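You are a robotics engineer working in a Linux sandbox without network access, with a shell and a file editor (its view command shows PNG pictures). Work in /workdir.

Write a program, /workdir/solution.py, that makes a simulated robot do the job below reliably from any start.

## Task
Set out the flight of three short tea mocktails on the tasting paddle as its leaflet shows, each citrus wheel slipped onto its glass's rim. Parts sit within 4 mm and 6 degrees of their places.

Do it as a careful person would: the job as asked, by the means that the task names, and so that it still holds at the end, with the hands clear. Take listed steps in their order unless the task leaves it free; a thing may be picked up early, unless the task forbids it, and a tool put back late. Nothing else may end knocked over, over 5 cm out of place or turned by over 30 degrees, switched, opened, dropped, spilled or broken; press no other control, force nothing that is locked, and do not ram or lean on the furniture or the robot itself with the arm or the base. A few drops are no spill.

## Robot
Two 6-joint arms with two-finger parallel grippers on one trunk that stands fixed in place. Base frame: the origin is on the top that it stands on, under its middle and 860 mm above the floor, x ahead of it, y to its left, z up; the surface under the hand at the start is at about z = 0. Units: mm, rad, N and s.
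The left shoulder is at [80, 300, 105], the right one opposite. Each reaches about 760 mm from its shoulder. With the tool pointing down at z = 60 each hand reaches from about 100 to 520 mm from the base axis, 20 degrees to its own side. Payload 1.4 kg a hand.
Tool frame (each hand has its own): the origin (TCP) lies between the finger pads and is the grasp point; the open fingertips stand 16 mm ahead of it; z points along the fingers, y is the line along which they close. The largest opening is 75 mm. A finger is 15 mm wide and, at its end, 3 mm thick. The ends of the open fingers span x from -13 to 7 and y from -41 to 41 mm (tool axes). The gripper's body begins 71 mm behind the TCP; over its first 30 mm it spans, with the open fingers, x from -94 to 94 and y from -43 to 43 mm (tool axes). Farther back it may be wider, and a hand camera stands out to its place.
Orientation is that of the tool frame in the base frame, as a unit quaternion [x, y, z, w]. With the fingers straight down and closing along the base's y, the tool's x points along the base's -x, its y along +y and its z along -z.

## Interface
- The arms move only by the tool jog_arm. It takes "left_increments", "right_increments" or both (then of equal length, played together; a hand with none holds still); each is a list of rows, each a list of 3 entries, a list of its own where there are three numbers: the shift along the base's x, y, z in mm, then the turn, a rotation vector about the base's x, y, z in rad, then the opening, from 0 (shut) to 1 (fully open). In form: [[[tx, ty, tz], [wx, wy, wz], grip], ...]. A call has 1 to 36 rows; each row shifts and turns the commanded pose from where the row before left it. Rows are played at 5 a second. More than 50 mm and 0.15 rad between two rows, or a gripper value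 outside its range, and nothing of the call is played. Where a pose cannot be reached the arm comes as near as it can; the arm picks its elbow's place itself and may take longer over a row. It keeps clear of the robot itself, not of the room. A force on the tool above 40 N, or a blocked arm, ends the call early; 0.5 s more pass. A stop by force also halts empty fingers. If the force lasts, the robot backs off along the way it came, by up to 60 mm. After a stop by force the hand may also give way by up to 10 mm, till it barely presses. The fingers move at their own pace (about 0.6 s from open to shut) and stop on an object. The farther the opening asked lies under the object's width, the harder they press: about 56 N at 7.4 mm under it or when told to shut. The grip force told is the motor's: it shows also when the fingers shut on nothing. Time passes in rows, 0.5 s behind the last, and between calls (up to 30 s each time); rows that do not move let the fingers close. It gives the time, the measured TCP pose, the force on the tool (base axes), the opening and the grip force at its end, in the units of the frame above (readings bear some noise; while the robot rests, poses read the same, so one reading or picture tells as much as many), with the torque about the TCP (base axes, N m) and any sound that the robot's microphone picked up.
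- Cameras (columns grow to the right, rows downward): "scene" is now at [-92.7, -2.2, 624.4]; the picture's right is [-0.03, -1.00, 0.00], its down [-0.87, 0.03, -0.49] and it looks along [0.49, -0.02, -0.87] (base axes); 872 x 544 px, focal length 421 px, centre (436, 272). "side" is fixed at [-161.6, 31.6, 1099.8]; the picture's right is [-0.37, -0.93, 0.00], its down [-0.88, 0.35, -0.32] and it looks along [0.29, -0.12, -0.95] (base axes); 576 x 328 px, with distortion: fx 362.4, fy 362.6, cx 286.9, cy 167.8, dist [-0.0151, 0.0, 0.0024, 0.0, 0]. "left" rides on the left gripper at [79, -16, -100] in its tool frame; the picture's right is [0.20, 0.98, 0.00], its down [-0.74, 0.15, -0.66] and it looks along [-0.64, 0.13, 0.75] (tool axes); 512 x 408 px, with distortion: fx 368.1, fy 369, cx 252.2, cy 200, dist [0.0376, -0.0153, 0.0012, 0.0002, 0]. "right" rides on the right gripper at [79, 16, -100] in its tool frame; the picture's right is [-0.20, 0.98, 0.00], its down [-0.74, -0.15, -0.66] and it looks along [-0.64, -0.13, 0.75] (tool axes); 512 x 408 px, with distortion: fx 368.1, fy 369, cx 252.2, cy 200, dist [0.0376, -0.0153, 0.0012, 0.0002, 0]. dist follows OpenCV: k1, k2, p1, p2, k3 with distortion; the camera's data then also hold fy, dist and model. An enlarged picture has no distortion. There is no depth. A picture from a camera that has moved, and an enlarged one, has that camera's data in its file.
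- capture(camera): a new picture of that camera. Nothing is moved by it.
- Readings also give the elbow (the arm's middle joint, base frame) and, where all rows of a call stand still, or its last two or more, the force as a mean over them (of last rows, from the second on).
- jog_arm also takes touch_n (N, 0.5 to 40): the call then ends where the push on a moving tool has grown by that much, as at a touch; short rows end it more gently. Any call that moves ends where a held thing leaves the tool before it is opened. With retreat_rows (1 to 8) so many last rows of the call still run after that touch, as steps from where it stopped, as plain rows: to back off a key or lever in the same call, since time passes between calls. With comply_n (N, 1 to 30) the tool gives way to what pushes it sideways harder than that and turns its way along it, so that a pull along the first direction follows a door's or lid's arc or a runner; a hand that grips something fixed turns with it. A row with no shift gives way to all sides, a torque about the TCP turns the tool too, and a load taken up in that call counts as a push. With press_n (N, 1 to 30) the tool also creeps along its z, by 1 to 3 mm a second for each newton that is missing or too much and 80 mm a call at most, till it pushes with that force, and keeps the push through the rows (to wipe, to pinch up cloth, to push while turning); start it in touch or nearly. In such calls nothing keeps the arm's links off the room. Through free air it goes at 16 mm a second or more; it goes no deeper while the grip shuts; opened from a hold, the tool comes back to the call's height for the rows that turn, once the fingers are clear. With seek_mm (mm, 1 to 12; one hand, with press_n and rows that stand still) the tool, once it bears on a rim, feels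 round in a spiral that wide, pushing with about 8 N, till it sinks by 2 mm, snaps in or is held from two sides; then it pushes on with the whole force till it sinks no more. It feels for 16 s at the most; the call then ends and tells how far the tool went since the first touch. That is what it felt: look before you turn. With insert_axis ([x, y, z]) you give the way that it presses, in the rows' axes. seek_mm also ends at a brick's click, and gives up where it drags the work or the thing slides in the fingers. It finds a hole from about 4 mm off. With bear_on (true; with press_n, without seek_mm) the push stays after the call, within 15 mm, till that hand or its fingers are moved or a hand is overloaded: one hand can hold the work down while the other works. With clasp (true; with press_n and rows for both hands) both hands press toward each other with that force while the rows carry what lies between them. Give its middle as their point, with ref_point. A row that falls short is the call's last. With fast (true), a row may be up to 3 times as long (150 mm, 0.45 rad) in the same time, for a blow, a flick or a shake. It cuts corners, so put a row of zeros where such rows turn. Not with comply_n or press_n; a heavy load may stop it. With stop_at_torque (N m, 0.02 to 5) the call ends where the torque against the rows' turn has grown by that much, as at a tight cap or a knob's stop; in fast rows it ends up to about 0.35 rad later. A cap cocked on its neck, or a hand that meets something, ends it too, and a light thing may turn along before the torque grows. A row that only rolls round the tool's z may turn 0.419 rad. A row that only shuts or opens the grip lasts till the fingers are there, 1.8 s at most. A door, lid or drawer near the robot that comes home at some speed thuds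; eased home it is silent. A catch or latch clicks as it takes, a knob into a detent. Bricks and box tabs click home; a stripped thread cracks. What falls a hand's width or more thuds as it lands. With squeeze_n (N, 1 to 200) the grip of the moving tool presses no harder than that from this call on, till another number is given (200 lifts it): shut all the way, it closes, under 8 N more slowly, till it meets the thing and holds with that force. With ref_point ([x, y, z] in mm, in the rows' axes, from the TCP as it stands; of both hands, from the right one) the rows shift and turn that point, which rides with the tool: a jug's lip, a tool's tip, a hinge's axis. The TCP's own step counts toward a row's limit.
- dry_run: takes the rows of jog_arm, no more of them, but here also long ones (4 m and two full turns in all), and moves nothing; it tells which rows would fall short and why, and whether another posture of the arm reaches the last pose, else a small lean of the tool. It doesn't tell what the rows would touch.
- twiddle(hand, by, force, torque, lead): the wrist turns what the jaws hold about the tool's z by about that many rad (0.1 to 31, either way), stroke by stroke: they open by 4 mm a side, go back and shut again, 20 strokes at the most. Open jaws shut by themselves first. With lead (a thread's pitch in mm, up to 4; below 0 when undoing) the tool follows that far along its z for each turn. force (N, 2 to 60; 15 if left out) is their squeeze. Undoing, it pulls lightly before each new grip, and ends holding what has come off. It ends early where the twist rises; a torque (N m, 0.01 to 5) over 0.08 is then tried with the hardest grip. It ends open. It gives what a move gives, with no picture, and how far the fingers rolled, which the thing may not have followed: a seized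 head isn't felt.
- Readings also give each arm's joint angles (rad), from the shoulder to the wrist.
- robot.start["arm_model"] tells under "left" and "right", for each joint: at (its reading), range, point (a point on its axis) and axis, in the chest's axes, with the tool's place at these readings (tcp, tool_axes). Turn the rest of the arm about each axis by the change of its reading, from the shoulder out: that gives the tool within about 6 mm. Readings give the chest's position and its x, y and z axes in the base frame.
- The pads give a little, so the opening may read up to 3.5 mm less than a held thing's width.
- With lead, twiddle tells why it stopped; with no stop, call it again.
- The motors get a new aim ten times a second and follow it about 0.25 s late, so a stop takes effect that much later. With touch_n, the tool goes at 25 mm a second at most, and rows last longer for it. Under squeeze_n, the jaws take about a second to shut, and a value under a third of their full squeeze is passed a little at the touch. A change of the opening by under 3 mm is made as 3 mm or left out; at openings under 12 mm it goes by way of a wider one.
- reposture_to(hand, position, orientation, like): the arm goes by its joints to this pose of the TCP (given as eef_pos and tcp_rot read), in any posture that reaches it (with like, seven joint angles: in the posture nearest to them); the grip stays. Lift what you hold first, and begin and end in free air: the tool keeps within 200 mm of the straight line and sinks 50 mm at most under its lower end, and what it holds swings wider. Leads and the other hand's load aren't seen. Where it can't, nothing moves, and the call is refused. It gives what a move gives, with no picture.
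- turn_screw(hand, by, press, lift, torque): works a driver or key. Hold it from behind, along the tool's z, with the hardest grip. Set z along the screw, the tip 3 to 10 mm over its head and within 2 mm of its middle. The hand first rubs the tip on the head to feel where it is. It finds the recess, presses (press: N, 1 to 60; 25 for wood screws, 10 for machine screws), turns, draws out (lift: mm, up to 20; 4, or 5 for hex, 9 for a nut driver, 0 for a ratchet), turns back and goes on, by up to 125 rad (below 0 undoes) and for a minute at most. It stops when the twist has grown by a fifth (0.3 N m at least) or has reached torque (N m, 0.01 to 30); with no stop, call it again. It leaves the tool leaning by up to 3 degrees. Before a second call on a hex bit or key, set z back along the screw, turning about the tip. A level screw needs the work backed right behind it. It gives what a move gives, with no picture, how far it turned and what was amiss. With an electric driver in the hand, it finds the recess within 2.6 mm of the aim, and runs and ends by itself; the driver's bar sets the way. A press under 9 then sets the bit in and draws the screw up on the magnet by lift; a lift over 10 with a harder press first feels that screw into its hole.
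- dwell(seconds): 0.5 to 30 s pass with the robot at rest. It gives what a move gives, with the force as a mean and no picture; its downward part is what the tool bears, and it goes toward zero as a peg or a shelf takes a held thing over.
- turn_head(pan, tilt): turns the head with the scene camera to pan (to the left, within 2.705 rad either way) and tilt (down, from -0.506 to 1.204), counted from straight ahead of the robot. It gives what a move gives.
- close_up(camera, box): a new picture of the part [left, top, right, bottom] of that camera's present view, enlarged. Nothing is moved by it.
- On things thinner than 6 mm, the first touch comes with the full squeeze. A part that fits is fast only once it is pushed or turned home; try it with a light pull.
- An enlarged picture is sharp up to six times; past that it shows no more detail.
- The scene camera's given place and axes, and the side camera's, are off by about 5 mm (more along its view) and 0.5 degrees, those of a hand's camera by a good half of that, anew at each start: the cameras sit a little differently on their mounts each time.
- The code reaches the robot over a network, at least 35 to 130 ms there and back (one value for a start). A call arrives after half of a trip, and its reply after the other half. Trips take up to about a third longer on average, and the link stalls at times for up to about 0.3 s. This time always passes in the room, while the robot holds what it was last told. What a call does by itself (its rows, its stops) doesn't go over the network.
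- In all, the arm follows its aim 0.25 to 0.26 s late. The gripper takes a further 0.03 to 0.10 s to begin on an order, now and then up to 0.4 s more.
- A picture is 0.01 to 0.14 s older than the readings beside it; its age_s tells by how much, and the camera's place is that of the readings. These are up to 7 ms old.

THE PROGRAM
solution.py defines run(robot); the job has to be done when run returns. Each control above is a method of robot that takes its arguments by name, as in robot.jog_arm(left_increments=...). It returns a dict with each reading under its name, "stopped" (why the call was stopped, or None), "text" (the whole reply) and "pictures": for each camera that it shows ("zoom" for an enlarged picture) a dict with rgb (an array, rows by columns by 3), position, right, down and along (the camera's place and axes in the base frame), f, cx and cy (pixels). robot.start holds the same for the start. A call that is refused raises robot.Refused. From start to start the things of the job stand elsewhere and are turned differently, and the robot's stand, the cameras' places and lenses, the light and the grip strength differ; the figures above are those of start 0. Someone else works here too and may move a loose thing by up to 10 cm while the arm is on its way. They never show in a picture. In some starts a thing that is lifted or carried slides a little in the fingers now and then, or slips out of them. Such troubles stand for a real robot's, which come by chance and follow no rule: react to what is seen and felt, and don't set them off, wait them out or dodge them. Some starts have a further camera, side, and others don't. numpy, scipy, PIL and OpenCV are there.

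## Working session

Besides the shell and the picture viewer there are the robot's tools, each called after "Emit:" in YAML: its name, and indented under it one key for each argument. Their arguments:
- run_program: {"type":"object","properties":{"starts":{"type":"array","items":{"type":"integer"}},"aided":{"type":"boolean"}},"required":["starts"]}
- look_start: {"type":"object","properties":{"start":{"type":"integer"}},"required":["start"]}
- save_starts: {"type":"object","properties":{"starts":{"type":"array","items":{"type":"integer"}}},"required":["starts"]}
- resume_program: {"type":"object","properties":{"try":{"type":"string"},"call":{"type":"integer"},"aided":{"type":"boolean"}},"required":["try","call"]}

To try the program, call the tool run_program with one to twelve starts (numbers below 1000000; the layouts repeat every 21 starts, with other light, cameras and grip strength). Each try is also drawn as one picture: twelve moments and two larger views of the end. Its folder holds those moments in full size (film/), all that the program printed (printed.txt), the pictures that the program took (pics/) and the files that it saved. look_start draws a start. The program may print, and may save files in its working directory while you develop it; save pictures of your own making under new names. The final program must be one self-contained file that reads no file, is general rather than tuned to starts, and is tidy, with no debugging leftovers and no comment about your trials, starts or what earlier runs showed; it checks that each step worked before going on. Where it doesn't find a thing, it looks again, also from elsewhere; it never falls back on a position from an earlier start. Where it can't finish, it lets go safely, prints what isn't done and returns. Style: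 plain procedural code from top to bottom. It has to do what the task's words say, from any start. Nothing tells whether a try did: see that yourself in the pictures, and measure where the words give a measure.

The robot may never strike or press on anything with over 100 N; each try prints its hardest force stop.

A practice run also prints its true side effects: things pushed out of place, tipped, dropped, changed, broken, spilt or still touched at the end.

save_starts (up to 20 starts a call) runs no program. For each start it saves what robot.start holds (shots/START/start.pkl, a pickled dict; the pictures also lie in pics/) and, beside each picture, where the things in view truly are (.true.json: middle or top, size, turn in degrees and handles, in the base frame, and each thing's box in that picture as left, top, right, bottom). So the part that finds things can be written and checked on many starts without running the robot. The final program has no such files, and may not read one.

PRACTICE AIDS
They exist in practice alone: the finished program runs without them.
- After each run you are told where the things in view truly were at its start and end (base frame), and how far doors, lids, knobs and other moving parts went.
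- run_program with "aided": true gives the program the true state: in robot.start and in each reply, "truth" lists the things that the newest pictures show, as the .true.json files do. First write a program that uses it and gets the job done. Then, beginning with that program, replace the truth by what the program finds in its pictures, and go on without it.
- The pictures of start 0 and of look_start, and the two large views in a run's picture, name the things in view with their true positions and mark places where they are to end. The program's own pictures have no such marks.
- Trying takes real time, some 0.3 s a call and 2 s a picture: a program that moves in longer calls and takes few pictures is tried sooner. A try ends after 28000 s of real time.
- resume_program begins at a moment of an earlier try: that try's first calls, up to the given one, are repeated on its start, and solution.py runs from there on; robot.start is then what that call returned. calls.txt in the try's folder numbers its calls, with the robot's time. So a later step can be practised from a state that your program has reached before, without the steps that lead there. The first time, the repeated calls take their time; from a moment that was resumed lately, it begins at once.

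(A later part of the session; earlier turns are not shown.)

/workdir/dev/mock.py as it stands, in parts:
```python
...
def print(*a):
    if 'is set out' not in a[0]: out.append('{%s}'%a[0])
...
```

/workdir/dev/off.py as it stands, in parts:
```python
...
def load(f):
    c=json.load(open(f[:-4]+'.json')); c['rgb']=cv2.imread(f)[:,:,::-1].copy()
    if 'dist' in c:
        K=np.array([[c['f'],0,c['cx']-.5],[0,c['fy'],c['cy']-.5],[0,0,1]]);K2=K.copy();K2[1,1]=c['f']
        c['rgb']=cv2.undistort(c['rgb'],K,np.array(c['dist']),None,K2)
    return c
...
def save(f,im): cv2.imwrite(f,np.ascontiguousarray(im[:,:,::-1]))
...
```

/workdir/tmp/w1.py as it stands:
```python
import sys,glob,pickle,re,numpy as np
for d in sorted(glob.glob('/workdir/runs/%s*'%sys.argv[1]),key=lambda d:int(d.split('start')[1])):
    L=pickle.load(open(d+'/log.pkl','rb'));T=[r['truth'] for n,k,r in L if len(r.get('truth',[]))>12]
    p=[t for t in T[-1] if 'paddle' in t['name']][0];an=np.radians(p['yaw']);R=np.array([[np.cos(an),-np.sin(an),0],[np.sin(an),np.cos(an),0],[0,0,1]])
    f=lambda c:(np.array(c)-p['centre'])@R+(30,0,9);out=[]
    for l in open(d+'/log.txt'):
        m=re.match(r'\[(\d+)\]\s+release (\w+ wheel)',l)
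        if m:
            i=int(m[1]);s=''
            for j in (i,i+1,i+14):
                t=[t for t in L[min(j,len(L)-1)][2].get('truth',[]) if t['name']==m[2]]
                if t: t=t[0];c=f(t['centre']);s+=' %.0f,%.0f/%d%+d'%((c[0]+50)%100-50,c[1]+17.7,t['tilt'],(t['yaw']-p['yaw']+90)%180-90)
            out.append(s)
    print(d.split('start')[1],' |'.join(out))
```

```bash
cd /workdir; python3 dev/judge.py 026; python3 tmp/w1.py 026; grep -h EXP runs/026_start*/log.txt | sed 's/.*EXP//' | sort -n
```

```text
23 f 1/0 2/0 1/0 | g 0/0 1/0 1/0 | b 0 1 1 | w 2/14-3 1/13-4 2/14-5 | c 1/0 0/0 2/0
      [234] Trying again: the glass 7 is not where it was.
      [672] The ball 15 cannot be made out on its place, nor anywhere else.
33 f 1/0 1/0 1/0 | g 1/0 2/0 1/0 | b 1 2 2 | w 1/14-1 1/13+2 2/14+1 | c 1/0 2/0 0/0
      [1184] The yellow card does not sit right; setting it again.
34 f 2/0 1/0 1/0 | g 2/0 1/0 1/0 | b 3 1 0 | w 4/13-1 3/13-4 0/13-3 | c 2/0 1/0 1/0
      [278] Trying again: the glass 5 has slid in the fingers.
      [702] The ball 14 cannot be made out on its place, nor anywhere else.
      [1215] The ball 15 cannot be made out on its place, nor anywhere else.
35 f 1/0 1/0 2/0 | g 2/0 1/0 2/0 | b 1 1 2 | w 2/14-3 1/14-1 1/14-1 | c 2/4 1/0 1/0
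      [996] The red card does not sit right; setting it again.
      [1062] Trying again: the green card is not where it was.
      [1138] The yellow card does not sit right; setting it again.
36 f 1/0 1/0 1/0 | g 1/0 1/0 1/0 | b 3 1 0 | w 2/13+2 2/14+1 1/13-2 | c 1/0 1/0 0/0
38 f 1/0 2/0 1/0 | g 0/0 1/0 2/0 | b 2 1 2 | w 2/14-5 1/13-2 1/13+2 | c 1/0 1/0 1/0
      [201] Trying again: the right arm was stopped: stopped in row 12 (right hand): the held thing left the tool; the commanded pose is
      [203] The green flask has slipped out of the fingers.
      [315] Trying again: the glass 7 has slid in the fingers.
      [753] The ball 16 cannot be made out on its place, nor anywhere else.
      [773] The ball 14 cannot be made out on its place, nor anywhere else.
39 f 2/0 1/0 1/0 | g 1/0 1/0 1/0 | b 0 1 1 | w 1/13+3 3/13-2 1/13+0 | c 2/0 1/0 1/0
      [386] Trying again: the ball 14 is not where it was.
      [1208] The ball 16 cannot be made out on its place, nor anywhere else.
40 f 1/0 1/0 1/0 | g 1/0 1/0 1/0 | b 1 1 1 | w 2/14-2 2/13+5 2/14-5 | c 1/0 1/0 1/0
      [1024] The green card does not sit right; setting it again.
23  29,-2/12-1 27,-2/13-3 27,-2/13-3 | 28,-1/14-1 27,-1/13-3 27,-1/13-3 | 28,-2/15-1 27,-2/14-5 27,-2/14-5
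33  28,-1/15-1 26,-1/14-1 26,-1/14-1 | 27,-0/14-1 26,-0/13+2 26,-0/13+2 | 28,-2/15+0 27,-2/14+1 27,-2/14+1
34  30,-4/15+0 28,-4/13-1 28,-4/13-1 | 30,-1/14+0 27,-1/14-7 27,-1/14-7 | 28,-0/15+0 27,-0/13-3 27,-0/13-3
35  29,-0/15-1 28,-0/14-1 28,-0/14-1 | 30,-1/13+0 28,-1/14-1 28,-1/14-1 | 29,-2/13+0 28,-2/13-3 28,-2/13-3
36  31,2/13+0 27,2/12+2 27,2/12+2 | 30,-2/15+0 28,-3/14+1 28,-3/14+1 | 28,-1/13+0 27,-1/13-2 27,-1/13-2
38  29,-2/15-1 28,-2/13-5 28,-2/13-5 | 29,-0/15+0 27,-0/13-2 27,-0/13-2 | 29,0/15+0 26,0/13+2 26,0/13+2
39  32,-0/20+0 28,-0/13+5 28,-0/13+5 | 28,-2/14+0 27,-3/13-2 27,-3/13-2 | 29,-0/15+1 28,-1/12+0 28,-1/12+0
40  29,-2/14+0 27,-2/14-2 27,-2/14-2 | 29,3/15-2 27,2/13+6 27,2/13+6 | 28,-3/14+0 26,-2/13-5 26,-2/13-5
 6  5.5(1.1) 6.1(0.8) 6.3(0.8) 6.3(1.0) 6.3(1.0) 6.5(1.1) 6.5(0.8)
 6  5.5(1.3) 6.0(0.8) 6.0(0.8) 6.0(1.0) 6.2(1.0) 6.5(0.8) 6.5(0.8)
 6  5.5(1.4) 5.9(1.0) 6.0(0.8) 6.0(1.0) 6.0(1.1) 6.0(0.8) 6.0(1.1)
 6  5.7(1.0) 5.9(0.8) 5.9(1.0) 6.2(0.8) 5.9(0.8) 5.9(1.0) 5.9(1.0)
 6  5.8(1.0) 5.8(0.8) 5.8(0.9) 5.8(1.0) 5.8(1.0) 5.8(0.9) 5.8(0.8)
 6  5.8(1.0) 5.8(1.2) 5.8(1.1) 6.0(1.0) 6.0(0.9) 6.0(1.0) 6.0(1.0)
 6  5.9(0.8) 5.9(0.9) 5.9(1.0) 5.9(0.8) 5.9(0.9) 5.9(1.0) 5.9(1.0)
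 6  6.0(0.8) 6.0(0.9) 6.0(1.0) 6.0(0.8) 6.0(0.9) 6.0(0.8) 6.0(0.9)
 6.5  5.8(0.8) 5.8(1.0) 5.8(1.0) 5.8(1.0) 5.8(0.9) 5.8(1.0) 5.8(1.0)
 6.5  5.9(0.8) 5.9(0.9) 5.9(1.0) 5.9(0.8) 5.9(0.9) 5.9(0.9) 5.9(1.0)
 6.5  5.9(1.0) 5.9(0.8) 5.9(0.9) 5.9(0.8) 5.9(0.8) 5.9(1.0) 5.9(1.0)
 6.5  6.0(0.8) 6.0(1.0) 6.0(1.0) 6.2(1.0) 6.5(0.8) 6.0(0.8) 6.0(0.8)
 6.5  6.0(0.8) 6.0(1.1) 6.0(0.8) 6.0(1.0) 6.0(0.8) 6.0(0.9) 6.0(1.0)
 6.5  6.0(0.9) 6.0(1.1) 6.0(0.8) 6.0(0.9) 6.0(1.0) 6.0(1.0) 6.0(0.8)
 6.5  6.0(1.0) 6.0(1.0) 6.0(1.0) 6.0(0.8) 6.0(0.9) 6.0(1.0) 6.0(0.9)
 6.5  6.5(0.8) 6.5(1.0) 6.5(1.0) 6.5(1.0) 6.5(0.8) 6.5(1.0) 6.1(1.0)
 7  6.3(0.8) 6.3(1.0) 6.3(1.1) 6.5(0.8) 6.5(0.9) 6.5(1.0) 6.5(1.0)
 7  7.8(1.0) 6.8(0.8) 6.0(0.8) 7.9(1.0) 6.8(0.8) 6.0(1.0) 7.9(1.0)
 7  7.8(1.0) 6.8(1.0) 6.0(1.0) 7.8(1.0) 7.5(1.3) 6.5(0.9) 6.0(0.8)
 7  7.8(1.0) 7.5(1.0) 7.0(0.8) 6.8(0.8) 6.5(0.8) 6.5(1.0) 6.2(1.0)
 7  7.8(1.1) 6.7(1.0) 6.0(1.0) 7.8(0.8) 6.9(0.9) 6.2(1.0) 7.8(1.0)
 7  7.9(0.8) 6.9(1.1) 5.9(1.2) 7.9(1.0) 6.9(1.2) 5.9(0.9) 7.9(0.8)
 7  7.9(1.0) 7.5(1.2) 6.6(1.0) 6.2(1.0) 7.9(0.9) 7.5(1.3) 6.6(1.0)
 7  8.1(1.1) 7.5(1.1) 6.6(1.0) 6.1(0.8) 6.0(1.1) 7.9(1.0) 7.5(1.0)
```

```bash
cd /workdir; rm -rf bak_026_dev; cp -r dev bak_026_dev; cat > tmp/w2.py <<'E'
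import sys,glob,pickle,re,numpy as np
np.set_printoptions(precision=2,suppress=True,linewidth=200)
rows=[]
for d in sum([sorted(glob.glob('/workdir/runs/%s*'%a)) for a in sys.argv[1:]],[]):
    L=pickle.load(open(d+'/log.pkl','rb'));T=[r['truth'] for n,k,r in L if len(r.get('truth',[]))>12]
    P=[t for t in T[-1] if 'paddle' in t['name']][0]
    F=np.array([t['centre'][:2] for t in T[-1] if 'flask' in t['name'] or 'glass' in t['name'] or 'card' in t['name']])
    an=np.radians(P['yaw']);R=np.array([[np.cos(an),-np.sin(an),0],[np.sin(an),np.cos(an),0],[0,0,1]])
    for l in open(d+'/log.txt'):
        m=re.match(r'\[(\d+)\]\s+release (\w+ wheel) \[(.*?)\]',l)
        if m:
            i=int(m[1]);e=np.array(m[3].split(),float)
            try:
                w0,w1=[[t for t in L[j][2]['truth'] if t['name']==m[2]][0] for j in (i,i+10)]
                g=min([t for t in T[-1] if 'glass' in t['name']],key=lambda t:np.linalg.norm(np.subtract(t['centre'],w1['centre'])))
            except IndexError: continue
            y=lambda t:(t['yaw']-P['yaw']+90)%180-90
            a,b=[np.subtract(w['centre'],g['centre'])@R for w in (w0,w1)]
            rows.append((int(d.split('/')[-1][:3]),*a,*b,y(w0),y(w1),g['yaw']-P['yaw'],e[0],e[1],e[2],w0['tilt']))
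A=np.array(rows);np.save('/workdir/tmp/w2.npy',A)
for r in np.unique(A[:,0]):
    B=A[A[:,0]==r];print(int(r),len(B),'mean',B[:,1:].mean(0),'\n   sd',B[:,1:].std(0))
X=np.c_[np.ones(len(A)),A[:,5],A[:,7]];c=np.linalg.lstsq(X,A[:,8],rcond=None)[0];res=A[:,8]-X@c;print('yaw ~ 1,y,yaw0',c,res.std())
for N in (8,10,12,14,16,18,20,24,28,32,36,40,48):
    ph=np.radians(A[:,9]-np.degrees(A[:,5]/27)*0)*N;Y=np.c_[X,np.sin(ph),np.cos(ph)];k=np.linalg.lstsq(Y,A[:,8],rcond=None)[0];print(N,k,'%.2f'%(A[:,8]-Y@k).std())
E
python3 tmp/w2.py 022 023 026
```

```text
22 31 mean [29.09 -0.06 49.35 27.57 -0.02 41.03  0.19  0.13 85.35 -0.08  0.02  0.18 13.03] 
   sd [ 0.98  1.12  3.46  0.57  1.1   0.18  0.69  2.08 85.48  0.34  0.29  0.45  1.62]
23 37 mean [28.9  -0.19 51.76 27.62 -0.14 41.    0.22 -0.24 80.19 -0.55 -0.14  0.04 14.32] 
   sd [  0.83   0.86   1.17   0.57   0.93   0.     0.81   1.91 101.54   0.65   0.59   1.09   1.73]
26 24 mean [29.39 -0.46 53.5  27.59 -0.49 41.   -0.33 -1.12 76.21 -0.38  0.31  0.05 14.5 ] 
   sd [ 1.01  1.44  0.87  0.47  1.36  0.    0.62  3.06 87.12  0.52  0.62  0.6   1.44]
yaw ~ 1,y,yaw0 [-0.28  0.6   0.66] 2.203732313080977
8 [-0.29  0.58  0.67 -0.26  0.15] 2.19
10 [-0.33  0.56  0.64  0.36  0.25] 2.18
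12 [-0.34  0.57  0.69  0.32  0.23] 2.19
14 [-0.28  0.53  0.72 -0.6   0.11] 2.16
16 [-0.12  0.79  0.6  -1.84 -0.38] 1.71
18 [-0.31  0.6   0.66 -0.49 -0.02] 2.18
20 [-0.29  0.56  0.65  0.33  0.14] 2.19
24 [-0.28  0.6   0.67 -0.05 -0.05] 2.20
28 [-0.27  0.57  0.67 -0.34  0.09] 2.19
32 [-0.31  0.59  0.65  0.15 -0.16] 2.20
36 [-0.25  0.61  0.66  0.06 -0.32] 2.19
40 [-0.27  0.6   0.66 -0.17  0.29] 2.19
48 [-0.27  0.61  0.73 -0.12  0.6 ] 2.16
```

```bash
cd /workdir; ls; ls dev tmp | head -100; wc -l dev/p*.py
```

```text
__pycache__
bak
bak_026_dev
bak_ctx7_dev
bak_ctx8_dev
dev
pics
runs
shots
solution.py
start0
tmp
dev:
brief.py
build.sh
collect.py
d1.py
d2.py
d3.py
d4.py
dbg.py
e10.py
e11.py
e12.py
e5.py
e6.py
e7.py
e8.py
e9.py
ed.py
ends.py
exp1.py
exp11.py
exp12.py
exp13.py
exp2.py
exp3.py
exp4.py
expc.py
judge.py
kc.py
kc2.py
kc3.py
kc4.py
kc5.py
kin.py
logw.py
mock.py
mont.py
mv.py
off.py
ov.py
p1_base.py
p2_shapes.py
p3_est.py
p4_see.py
p5_move.py
p6_find.py
p7_job.py
p8_run.py
pf.py
rep.py
rz.py
seg.py
tl.py
tm.py
troubles.py
tune.py
w0.py

tmp:
D.pkl
a.png
b.png
b.py
b0.png
b1.py
b2.py
b3.py
b6.png
c1.pkl
c1.py
c2.pkl
c2.py
cal.pkl
cal.py
cal2.py
cal3.py
calb.pkl
col_022_start0.pkl
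col_022_start10.pkl
col_022_start2.pkl
col_022_start3.pkl
col_022_start4.pkl
col_022_start5.pkl
col_022_start6.pkl
col_022_start9.pkl
d1.txt
d2.txt
e.py
e1.py
e1.txt
e2.txt
edit1.py
edit2.py
edit3.py
edit4.py
edit5.py
edit6.py
f.py
f.txt
f2.py
  117 dev/p1_base.py
  216 dev/p2_shapes.py
  207 dev/p3_est.py
  226 dev/p4_see.py
  216 dev/p5_move.py
  164 dev/p6_find.py
  139 dev/p7_job.py
  312 dev/p8_run.py
   61 dev/pf.py
 1658 total
```

```bash
cd /workdir; cat dev/p7_job.py dev/p8_run.py
```

```text
# ---------------------------------------------------------------- grasps

def tip_grip(x, z, tilt):
    """A grip with the middle of the fingertips at this point of a flat thing."""
    return frame((x, 0, z)) @ hand_turn(0, tilt * DEG) @ frame((0, 0, -15))


def rind_grip(lean, tilt):
    """A grip across a wheel: on its thin faces the fingers would come down with full force and dent it."""
    return frame(turn=(0, lean * DEG, 0)) @ hand_turn(90 * DEG, tilt * DEG) @ frame((3, 0, -1))


def tilted(tilts, leans):
    return [turn @ frame(turn=(0, -tilt * DEG, 0)) @ frame(turn=(lean * DEG, 0, 0))
            for lean in leans for turn in ANY_TURN for tilt in tilts]


ANY_TURN = [frame(turn=heading * DEG * UP) for heading in range(0, 360, 15)]
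HALF_TURNS = [np.eye(4), frame(turn=np.pi * UP)]
TILTS = (-15, 0, 10, 20, 27, 34, 41, 48)

# For each kind of part: the tool's poses on it; the turns that leave it the same; the poses, with their
# costs, in which it may be let go at its place; its width and the fingers' openings before the grasp and
# after it; the squeeze; how far it is lifted from its stand and lowered into its place; its axis that counts;
# and by how many degrees it may turn as it is let go.
HANDLING = {
    "flask": Record(grips=[frame(44 * UP) @ hand_turn(0, tilt * DEG) for tilt in TILTS],
                    turns=ANY_TURN, settings=[(turn, 0) for turn in ANY_TURN],
                    width=38, before=58, after=52, squeeze=30, lift=14, entry=10, axis=2, wobble=(3, 3, 0)),
    "glass": Record(grips=[frame(86 * UP) @ hand_turn(0, tilt * DEG) for tilt in TILTS],
                    turns=ANY_TURN, settings=[(turn, 0) for turn in ANY_TURN],
                    width=58, before=75, after=72, squeeze=20, lift=12, entry=6, axis=2, wobble=(3, 3, 0)),
    "ball": Record(grips=[hand_turn(0, 0) @ frame((1, 0, -8))], turns=tilted((10, -5, 25, 40, -20, -35), (0, -12, 12)),
                   settings=[(frame(rise * UP) @ turn, 0.5 * rise) for turn in tilted((-10, 5, 15, 22, 30, 40), [0])
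                             for rise in (0, 4, 8)],
                   width=30, before=44, after=35, squeeze=12, lift=15, entry=25, axis=None, wobble=0),
    "wheel": Record(grips=[rind_grip(lean, tilt) for lean in (0, -13, 13, -26, 26) for tilt in TILTS[:6]],
                    turns=HALF_TURNS,
                    settings=[(frame((-0.9, 0, -11), (0, lean * DEG, 0)) @ frame(11 * UP) @ turn, 0.6 * abs(lean - 1))
                              for turn in HALF_TURNS for lean in (1, -4, 5)],
                    width=42, before=58, after=54, squeeze=7, lift=30, entry=17, axis=1, wobble=(1, 3, 3)),
    "card": Record(grips=[turn @ tip_grip(x, 35.5, tilt) for turn in HALF_TURNS for x in (-22, -19, -10) for tilt in TILTS[2:7]],
                   turns=[np.eye(4)],
                   settings=[(frame((0, -0.4, 0), (lean * DEG, 0, 0)) @ turn, 0.5 * lean ** 2 + 40 * flipped)
                             for flipped, turn in enumerate(HALF_TURNS) for lean in (0, 1, 2, 3)],
                   width=2, before=20, after=6, squeeze=15, lift=18, entry=10, axis=1, wobble=(4, 2, 2)),
}
STAND_OFF = 45.0
HOVER = 16.0
CLEARING = drum([(55, 2), (55, 30)])


def backed(tool, distance):
    return tool @ frame((0, 0, -distance))


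def chain_cost(model, stages, limit):
    """The summed cost of some poses, each with its opening and load; given up once it passes limit."""
    postures, total = [], 0.0
    for tool, _, _ in stages:
        postures.append(joints_for(model, tool))
        if joint_room(postures[-1]) < 0.025:
            return np.inf
    for joints, (_, width, load) in zip(postures, stages):
        total += pose_cost(model, joints, width, load)
        if total >= limit:
            return np.inf
    return total


def best_taking(model, thing, source, grip):
    """The cheapest turn of a grip about a thing at source."""
    how, best = HANDLING[thing.kind], Record(cost=np.inf)
    for turn in how.turns:
        tool = source @ turn @ grip
        stages = [(tool, how.before, ()), (backed(tool, STAND_OFF / 2), how.before, ()),
                  (backed(tool, STAND_OFF), how.before, ()), (frame(how.lift * UP) @ tool, how.width, ())]
        cost = chain_cost(model, stages, best.cost)
        if cost < best.cost:
            best = Record(cost=cost, hand=model.hand, turn=turn, grip=grip)
    return best


def best_setting(model, thing, target, grip):
    """The cheapest way to let go of a thing at target, with the tool at grip on it."""
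    how, best = HANDLING[thing.kind], Record(cost=np.inf)
    load = [(inv(grip), body) for body in thing.shape.solids]
    for setting, extra in how.settings:
        tool = target @ setting @ grip
        stages = [(tool, how.after, ()), (backed(tool, 15), how.after, ()), (backed(tool, 30), how.after, ()),
                  (target @ frame((how.entry + HOVER) * UP) @ setting @ grip, how.width, load)]
        cost = extra + chain_cost(model, stages, best.cost - extra)
        if cost < best.cost:
            best = Record(cost=cost, setting=setting)
    return best


def best_carry(world, thing, source, target):
    """The hand and the grip that suit both the taking at source and the letting go at target."""
    best = Record(cost=np.inf)
    for hand in SIDE:
        model = surroundings(world, hand, thing)
        for grip in HANDLING[thing.kind].grips:
            taking = best_taking(model, thing, source, grip)
            if taking.cost < best.cost:
                taking.cost += best_setting(model, thing, target, grip).cost
                best = taking if taking.cost < best.cost else best
    return best


def place_of(world, kind, column):
    """What a part goes on, the part's pose on that, and how far over this pose it is let go."""
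    if kind == "ball":
        return Record(on=world.done["glass", column], pose=frame(27 * UP), drop=51.0)
    if kind == "wheel":
        return Record(on=world.done["glass", column], pose=frame((27, 0, 86.4), (0, 13 * DEG, 0)), drop=11.0)
    hollow = {"flask": FLASK_WELL, "glass": GLASS_WELL, "card": SLOT}[kind]
    return Record(on="paddle", pose=frame((COLUMNS[column], hollow.y, hollow.floor)), drop=0.0)


def target_of(world, place):
    return pose_of(world, place.on) @ place.pose @ frame(place.drop * UP)


def stopover(world, thing, place):
    """A free place, on the table or on a stand, by way of which a thing can get where no single carry reaches."""
    if thing.shape.stand:
        poses = [world.things[name].home.pose for (kind, _), name in world.done.items() if kind == thing.kind]
    else:
        room, spots = surroundings(world, "left", thing).room, world.random.uniform((120, -250), (400, 250), (40, 2))
        poses = [frame((x, y, thing.shape.height)) for x, y in spots if gaps([(frame((x, y, 0)), CLEARING)], room).min() > 0]
    for pose in poses:
        if best_carry(world, thing, pose, target_of(world, place)).cost < np.inf:
            plan = best_carry(world, thing, pose_of(world, thing.name), pose)
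            if plan.cost < np.inf:
                return Record(on=None, pose=pose, drop=0.0), plan
    raise Trouble(f"no way is found to bring the {thing.name} to its place")


# ---------------------------------------------------------------- taking and setting down

FINGERTIP = (0, 0, 15)


def differ(pose, other, shift, turn):
    """Whether two poses are more than so many mm or degrees apart."""
    change = inv(pose) @ other
    return norm(change[:3, 3]) > shift or norm(turn_of(change)) > turn * DEG


def shift_hand(world, hand, way, distance, **options):
    glide(world, hand, frame(distance * way) @ pose_of(world, hand), FINGERTIP, way, 5.0, **options)


def still_held(world, thing):
    """Whether a thing is in the fingers: by their opening, or by sight where it is too thin for that."""
    hand, width = thing.parent, HANDLING[thing.kind].width
    jog(world, hand, [], 4)
    allow_slip(world, thing)
    seen = look(world, [hand], [thing], 15)[0]
    if width > 4:
        return world.arms[hand].width > 0.8 * width
    seen = seen or look(world, ["scene"], [thing], 30)[0]
    return seen and (thing.shape.solids[0].planes @ np.r_[carried(grip_on(world, thing), FINGERTIP), 1]).max() < 3


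def check_neighbours(world, hand, thing):
    """Makes sure that a thing, and all that stands near it on the table, is still where it was."""
    middle = pose_of(world, thing.name)[:3, 3]
    near = [other for other in known_things(world) if other.parent is None and other is not thing
            and norm(pose_of(world, other.name)[:3, 3] - middle) < 170 + other.shape.solids[0].radius
            and all(norm(pose_of(world, other.name)[:3, 3] - place) > 12 for place in other.refuted)]
    for other, seen in zip(near + [thing], look(world, [hand, "scene"], near + [thing], 140)):
        if seen is False:
            raise lose(world, other, "is not where it was")


def take(world, thing, plan):
    how, hand, source = HANDLING[thing.kind], plan.hand, pose_of(world, thing.name)

    def grasp(distance):
        return backed(pose_of(world, thing.name) @ plan.turn @ plan.grip, distance)

    def check_unmoved():
        if differ(source, pose_of(world, thing.name), 8, 8):
            raise Trouble(f"the {thing.name} has been shifted")

    park(world, OTHER[hand])
    open_to(world, hand, how.before)
    model = arm_model(world, hand)
    travel(world, hand, raised(model, joints_for(model, grasp(STAND_OFF)), 145, 15))
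    loosen(world, thing.name, spread((3, 3, 0), (0, 0, 2)))
    check_neighbours(world, hand, thing)
    check_unmoved()
    travel(world, hand, joints_for(arm_model(world, hand), grasp(STAND_OFF)))
    for distance, tolerance in ((20, 1.2), (0, None)):
        if look(world, [hand], [thing], 30)[0] is False:
            raise shun(world, hand, lose(world, thing, "is not where it was"))
        check_unmoved()
        if glide(world, hand, grasp(distance), FINGERTIP, grasp(0)[:3, 2], 5.0, tolerance, turning=distance > 0)[0] > 4:
            raise shun(world, hand, f"the fingers were held up on their way to the {thing.name}")
    shut(world, hand, how.squeeze)
    if not -4 < world.arms[hand].width - how.width < 3:
        open_to(world, hand, how.before)
        raise lose(world, thing, "was not gripped")
    if thing.parent is None:
        thing.home = Record(on=None, pose=pose_of(world, thing.name), drop=0.0)
    world.fixtures += [(pose_of(world, thing.name), body) for body in thing.stand]
    thing.stand = []
    put(world, thing, hand, inv(plan.grip), spread(0.1, (0.1, 2.5 if thing.kind == "wheel" else 0.1, 0.1)))
    shift_hand(world, hand, UP, how.lift)
    if not still_held(world, thing):
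        shift_hand(world, hand, -UP, how.lift, give=4.5)
        open_to(world, hand, how.before)
        raise lose(world, thing, "did not come up with the fingers")


def marks_of(world, place):
    return [world.things[name] for name in dict.fromkeys(("paddle", place.on)) if name and place.on]


def set_down(world, thing, place):
    """Lines a held thing up over a place by sight, lowers it and lets it go."""
    how, hand, marks, planned = HANDLING[thing.kind], thing.parent, marks_of(world, place), grip_on(world, thing)
    plan = best_setting(surroundings(world, hand), thing, target_of(world, place), planned)
    if plan.cost == np.inf:
        if place.on:
            set_down(world, thing, thing.home)
        raise Trouble(f"the {thing.name} could not be set down as it was held")

    def above(rise):
        return target_of(world, place) @ frame(rise * UP) @ plan.setting @ grip_on(world, thing)

    def offset():
        return (inv(target_of(world, place)) @ pose_of(world, thing.name))[:3, 3] - plan.setting[:3, 3]

    def lower(rise, **options):
        glide(world, hand, above(rise), inv(grip_on(world, thing))[:3, 3], -target_of(world, place)[:3, 2], 2.0, **options)

    park(world, OTHER[hand])
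    travel(world, hand, joints_for(arm_model(world, hand), above(how.entry + HOVER)))
    allow_slip(world, thing)
    for attempt in range(6):
        verdicts = look(world, [hand, "scene"], marks + [thing], 70)
        if marks and verdicts[0] is False:
            raise lose(world, marks[0], "is not where it was")
        if differ(planned, grip_on(world, thing), 7, 8) or verdicts[-1] is False and not still_held(world, thing):
            raise Trouble(f"the {thing.name} has slid in the fingers")
        askew = differ(above(offset()[2]), pose_of(world, hand), np.inf, 2)
        if attempt and norm(offset()[:2]) < 0.8 + 0.1 * attempt:
            break
        lower(how.entry + 5, tolerance=0.6, turning=askew or not attempt)
    lower(0, give=4.5)
    allow_slip(world, thing)
    look(world, [hand, "scene"], marks + [thing], 70)
    if place.on and (offset()[2] > 3 + place.drop / 3 or norm(offset()[:2]) > 4):
        raise shun(world, hand, f"the {thing.name} did not go in")
    open_to(world, hand, how.after)
    put(world, thing, place.on, place.pose @ frame(turn=turn_of(plan.setting)), spread(1.5, how.wobble))
    thing.lost = place.on is None
    shift_hand(world, hand, -pose_of(world, hand)[:3, 2], 30)


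def sits_right(world, thing, place, cameras, slant=5.7):
    """Whether a thing that was let go sits on its place; where it isn't seen there, the table is searched for it."""
    things, axis = marks_of(world, place) + [thing], HANDLING[thing.kind].axis
    if not look(world, cameras, things, 70)[-1]:
        for hand in SIDE:
            park(world, hand)
        if not look(world, ["scene"], things, 40)[-1]:
            thing.parent, thing.lost = None, True
            survey(world)
            if thing.lost:
                print(f"The {thing.name} cannot be made out on its place, nor anywhere else.")
                put(world, thing, place.on, place.pose, spread(1.5, 3))
    off = inv(pose_of(world, place.on) @ place.pose) @ pose_of(world, thing.name)
    if axis is None:
        return norm(off[:3, 3]) < 15
    return max(norm(off[:2, 3]), off[2, 3]) < 3.8 and abs(off[axis, axis]) > np.cos(slant * DEG)


def let_go(world, thing):
    """Lowers what may still hang in the fingers till it stands, and opens them."""
    hand, thing.parent, thing.lost = thing.parent, None, True
    if world.arms[hand].width > 0.4:
        with suppress(Trouble):
            shift_hand(world, hand, -UP, 200, give=5.0)
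    open_to(world, hand, HANDLING[thing.kind].before)


def withdraw(world, hand):
    """Gets a hand out of touch after a trouble: upward with what it still holds, else back along its fingers."""
    for thing in held_by(world, hand):
        if not still_held(world, thing):
            print(f"The {thing.name} has slipped out of the fingers.")
            let_go(world, thing)
    if pose_of(world, hand)[2, 3] < 140:
        shift_hand(world, hand, UP if held_by(world, hand) else -pose_of(world, hand)[:3, 2], 30)


# ---------------------------------------------------------------- the job

# The leaflet's steps; the colours run from the paddle's far end to its handle.
STEPS = [("flask", ("red", "yellow", "green")), ("glass", (None,) * 3), ("ball", ("white",) * 3),
         ("wheel", ("orange", "lemon", "lime")), ("card", ("red", "yellow", "green"))]


def viewpoint(world, hand, target, swing):
    """Joint readings for a look at a target from above, with the arm swung about this far aside from it."""
    model, foot = surroundings(world, hand), FEET[hand][:3, 3]
    for attempt in range(400):
        aside, reach, height, tilt = (swing, 300, 165, 10 * DEG) + world.random.normal(0, (0.2, 40, 20, 0.15)) * attempt / 100
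        out = np.arctan2(*(target - foot)[1::-1]) - SIDE[hand] * aside
        place = foot + (reach * np.cos(out), reach * np.sin(out), max(height, 145))
        joints = joints_for(model, frame(place) @ hand_turn(np.arctan2(*(target - place)[1::-1]), tilt))
        if joint_room(joints) > 0.04 and arm_gaps(model, joints, FULL_OPENING).min() > 28:
            return joints
    raise Trouble(f"no room for the {hand} hand to look from")


def calibrate(world, hand):
    """Learns an arm's errors by looking at the paddle from several sides."""
    paddle, seen = world.things["paddle"], 0
    park(world, OTHER[hand])
    for swing in (0, 0.3, -0.75):
        travel(world, hand, viewpoint(world, hand, pose_of(world, "paddle")[:3, 3], swing))
        picture = take_picture(world, hand)
        observe_fingers(world, picture)
        if look(world, ["scene"], [paddle], 100)[0] is False:
            raise lose(world, paddle, "is not where it was")
        seen += bool(verdict(world, [picture], paddle))
    if seen < 2:
        raise Trouble(f"the {hand} hand's camera did not make out the paddle")
    world.arms[hand].known = True


def get_bearings(world):
    """Looks for whatever is newly lost, and gets to know the arms once the paddle is found."""
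    newly_lost = any(not thing.sought for thing in lost_things(world))
    unseen = survey(world) if newly_lost else None
    for hand in SIDE:
        if not (world.arms[hand].known or world.things["paddle"].lost):
            calibrate(world, hand)
    if newly_lost:
        search(world, unseen)


def open_columns(world, kind):
    """The columns that lack a part of this kind and are ready for it."""
    return [column for column in range(3) if (kind, column) not in world.done
            and (kind not in ("ball", "wheel") or ("glass", column) in world.done)]


def candidates(world, kind, colours):
    """The parts at hand for each open column; one that is held or sits badly comes before all others."""
    waiting = [thing for thing in known_things(world) if thing.kind == kind and thing.name not in world.done.values()]
    begun = {thing.column: [thing] for thing in waiting if thing.parent and thing.column in open_columns(world, kind)}
    return begun or {column: [thing for thing in waiting if thing.colour == colours[column]]
                     for column in open_columns(world, kind) if any(thing.colour == colours[column] for thing in waiting)}


def next_carry(world, kind, choices):
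    """The part to go on with, its column, the place to bring it to, and how to take it."""
    middle = np.mean([pose_of(world, thing.name)[:3, 3] for things in choices.values() for thing in things], 0)
    places = {column: place_of(world, kind, column) for column in choices}
    for column in sorted(places, key=lambda column: -norm(target_of(world, places[column])[:3, 3] - middle)):
        if choices[column][0].parent in SIDE:
            return choices[column][0], column, places[column], None
        plans = [best_carry(world, thing, pose_of(world, thing.name), target_of(world, places[column])) for thing in choices[column]]
        best = np.argmin([plan.cost for plan in plans])
        if plans[best].cost < np.inf:
            return choices[column][best], column, places[column], plans[best]
    column = world.random.choice(list(places))
    thing = choices[column][world.random.integers(len(choices[column]))]
    return thing, column, *stopover(world, thing, places[column])


def bring(world, kind, choices, attempt):
    """Carries one part to its place, or to a stopover, and checks how it sits there."""
    thing, thing.column, place, plan = next_carry(world, kind, choices)
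    if plan:
        take(world, thing, plan)
    hand, thing.place = thing.parent, place
    set_down(world, thing, place)
    if place.on and sits_right(world, thing, place, [hand, "scene"], 3.8 if kind == "card" and attempt < 6 else 5.7):
        world.done[kind, thing.column] = thing.name
        if kind in ("flask", "glass"):
            put(world, thing, place.on, place.pose, spread((0.4, 0.4, 0.1), 0.1))
    elif place.on:
        print(f"The {thing.name} does not sit right; setting it again.")


def set_out(world, kind, colours):
    """One step of the leaflet: brings the three parts of a kind to their places, trying again after any trouble."""
    searches = 0
    for attempt in range(20):
        if not open_columns(world, kind) or searches == 3:
            break
        try:
            get_bearings(world)
            choices = candidates(world, kind, colours)
            if choices and not world.things["paddle"].lost:
                bring(world, kind, choices, attempt)
            else:
                searches += 1
                print("Not found: " + ", ".join(thing.name for thing in lost_things(world)) + ".")
                for thing in lost_things(world):
                    thing.sought = searches == 3
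        except Trouble as trouble:
            print(f"Trying again: {trouble}.")
            for hand in SIDE:
                with suppress(Trouble):
                    withdraw(world, hand)
    if open_columns(world, kind):
        clear_hands(world)


def inspect(world):
    """Looks at every part once more with the hands clear, and strikes off those that no longer sit right."""
    clear_hands(world)
    for key, name in list(world.done.items()):
        with suppress(Trouble):
            if not sits_right(world, world.things[name], world.things[name].place, ["scene"]):
                print(f"The {name} no longer sits right.")
                del world.done[key]


def clear_hands(world):
    """Puts back what is still held, else lowers it till it stands, and parks the arms."""
    for hand in SIDE:
        for thing in held_by(world, hand):
            with suppress(Trouble):
                set_down(world, thing, thing.home)
        for thing in held_by(world, hand):
            with suppress(Trouble):
                let_go(world, thing)
                withdraw(world, hand)
        with suppress(Trouble):
            park(world, hand)


def run(robot):
    world = new_world(robot)
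    for steps in (STEPS[:3], STEPS, STEPS):
        if any(open_columns(world, kind) for kind, _ in steps):
            for kind, colours in steps:
                set_out(world, kind, colours)
            inspect(world)
    clear_hands(world)
    missing = [f"{kind} {column + 1}" for kind, _ in STEPS for column in range(3) if (kind, column) not in world.done]
    print("Not done, counted from the paddle's far end: " + ", ".join(missing) if missing else "The flight is set out.")
```

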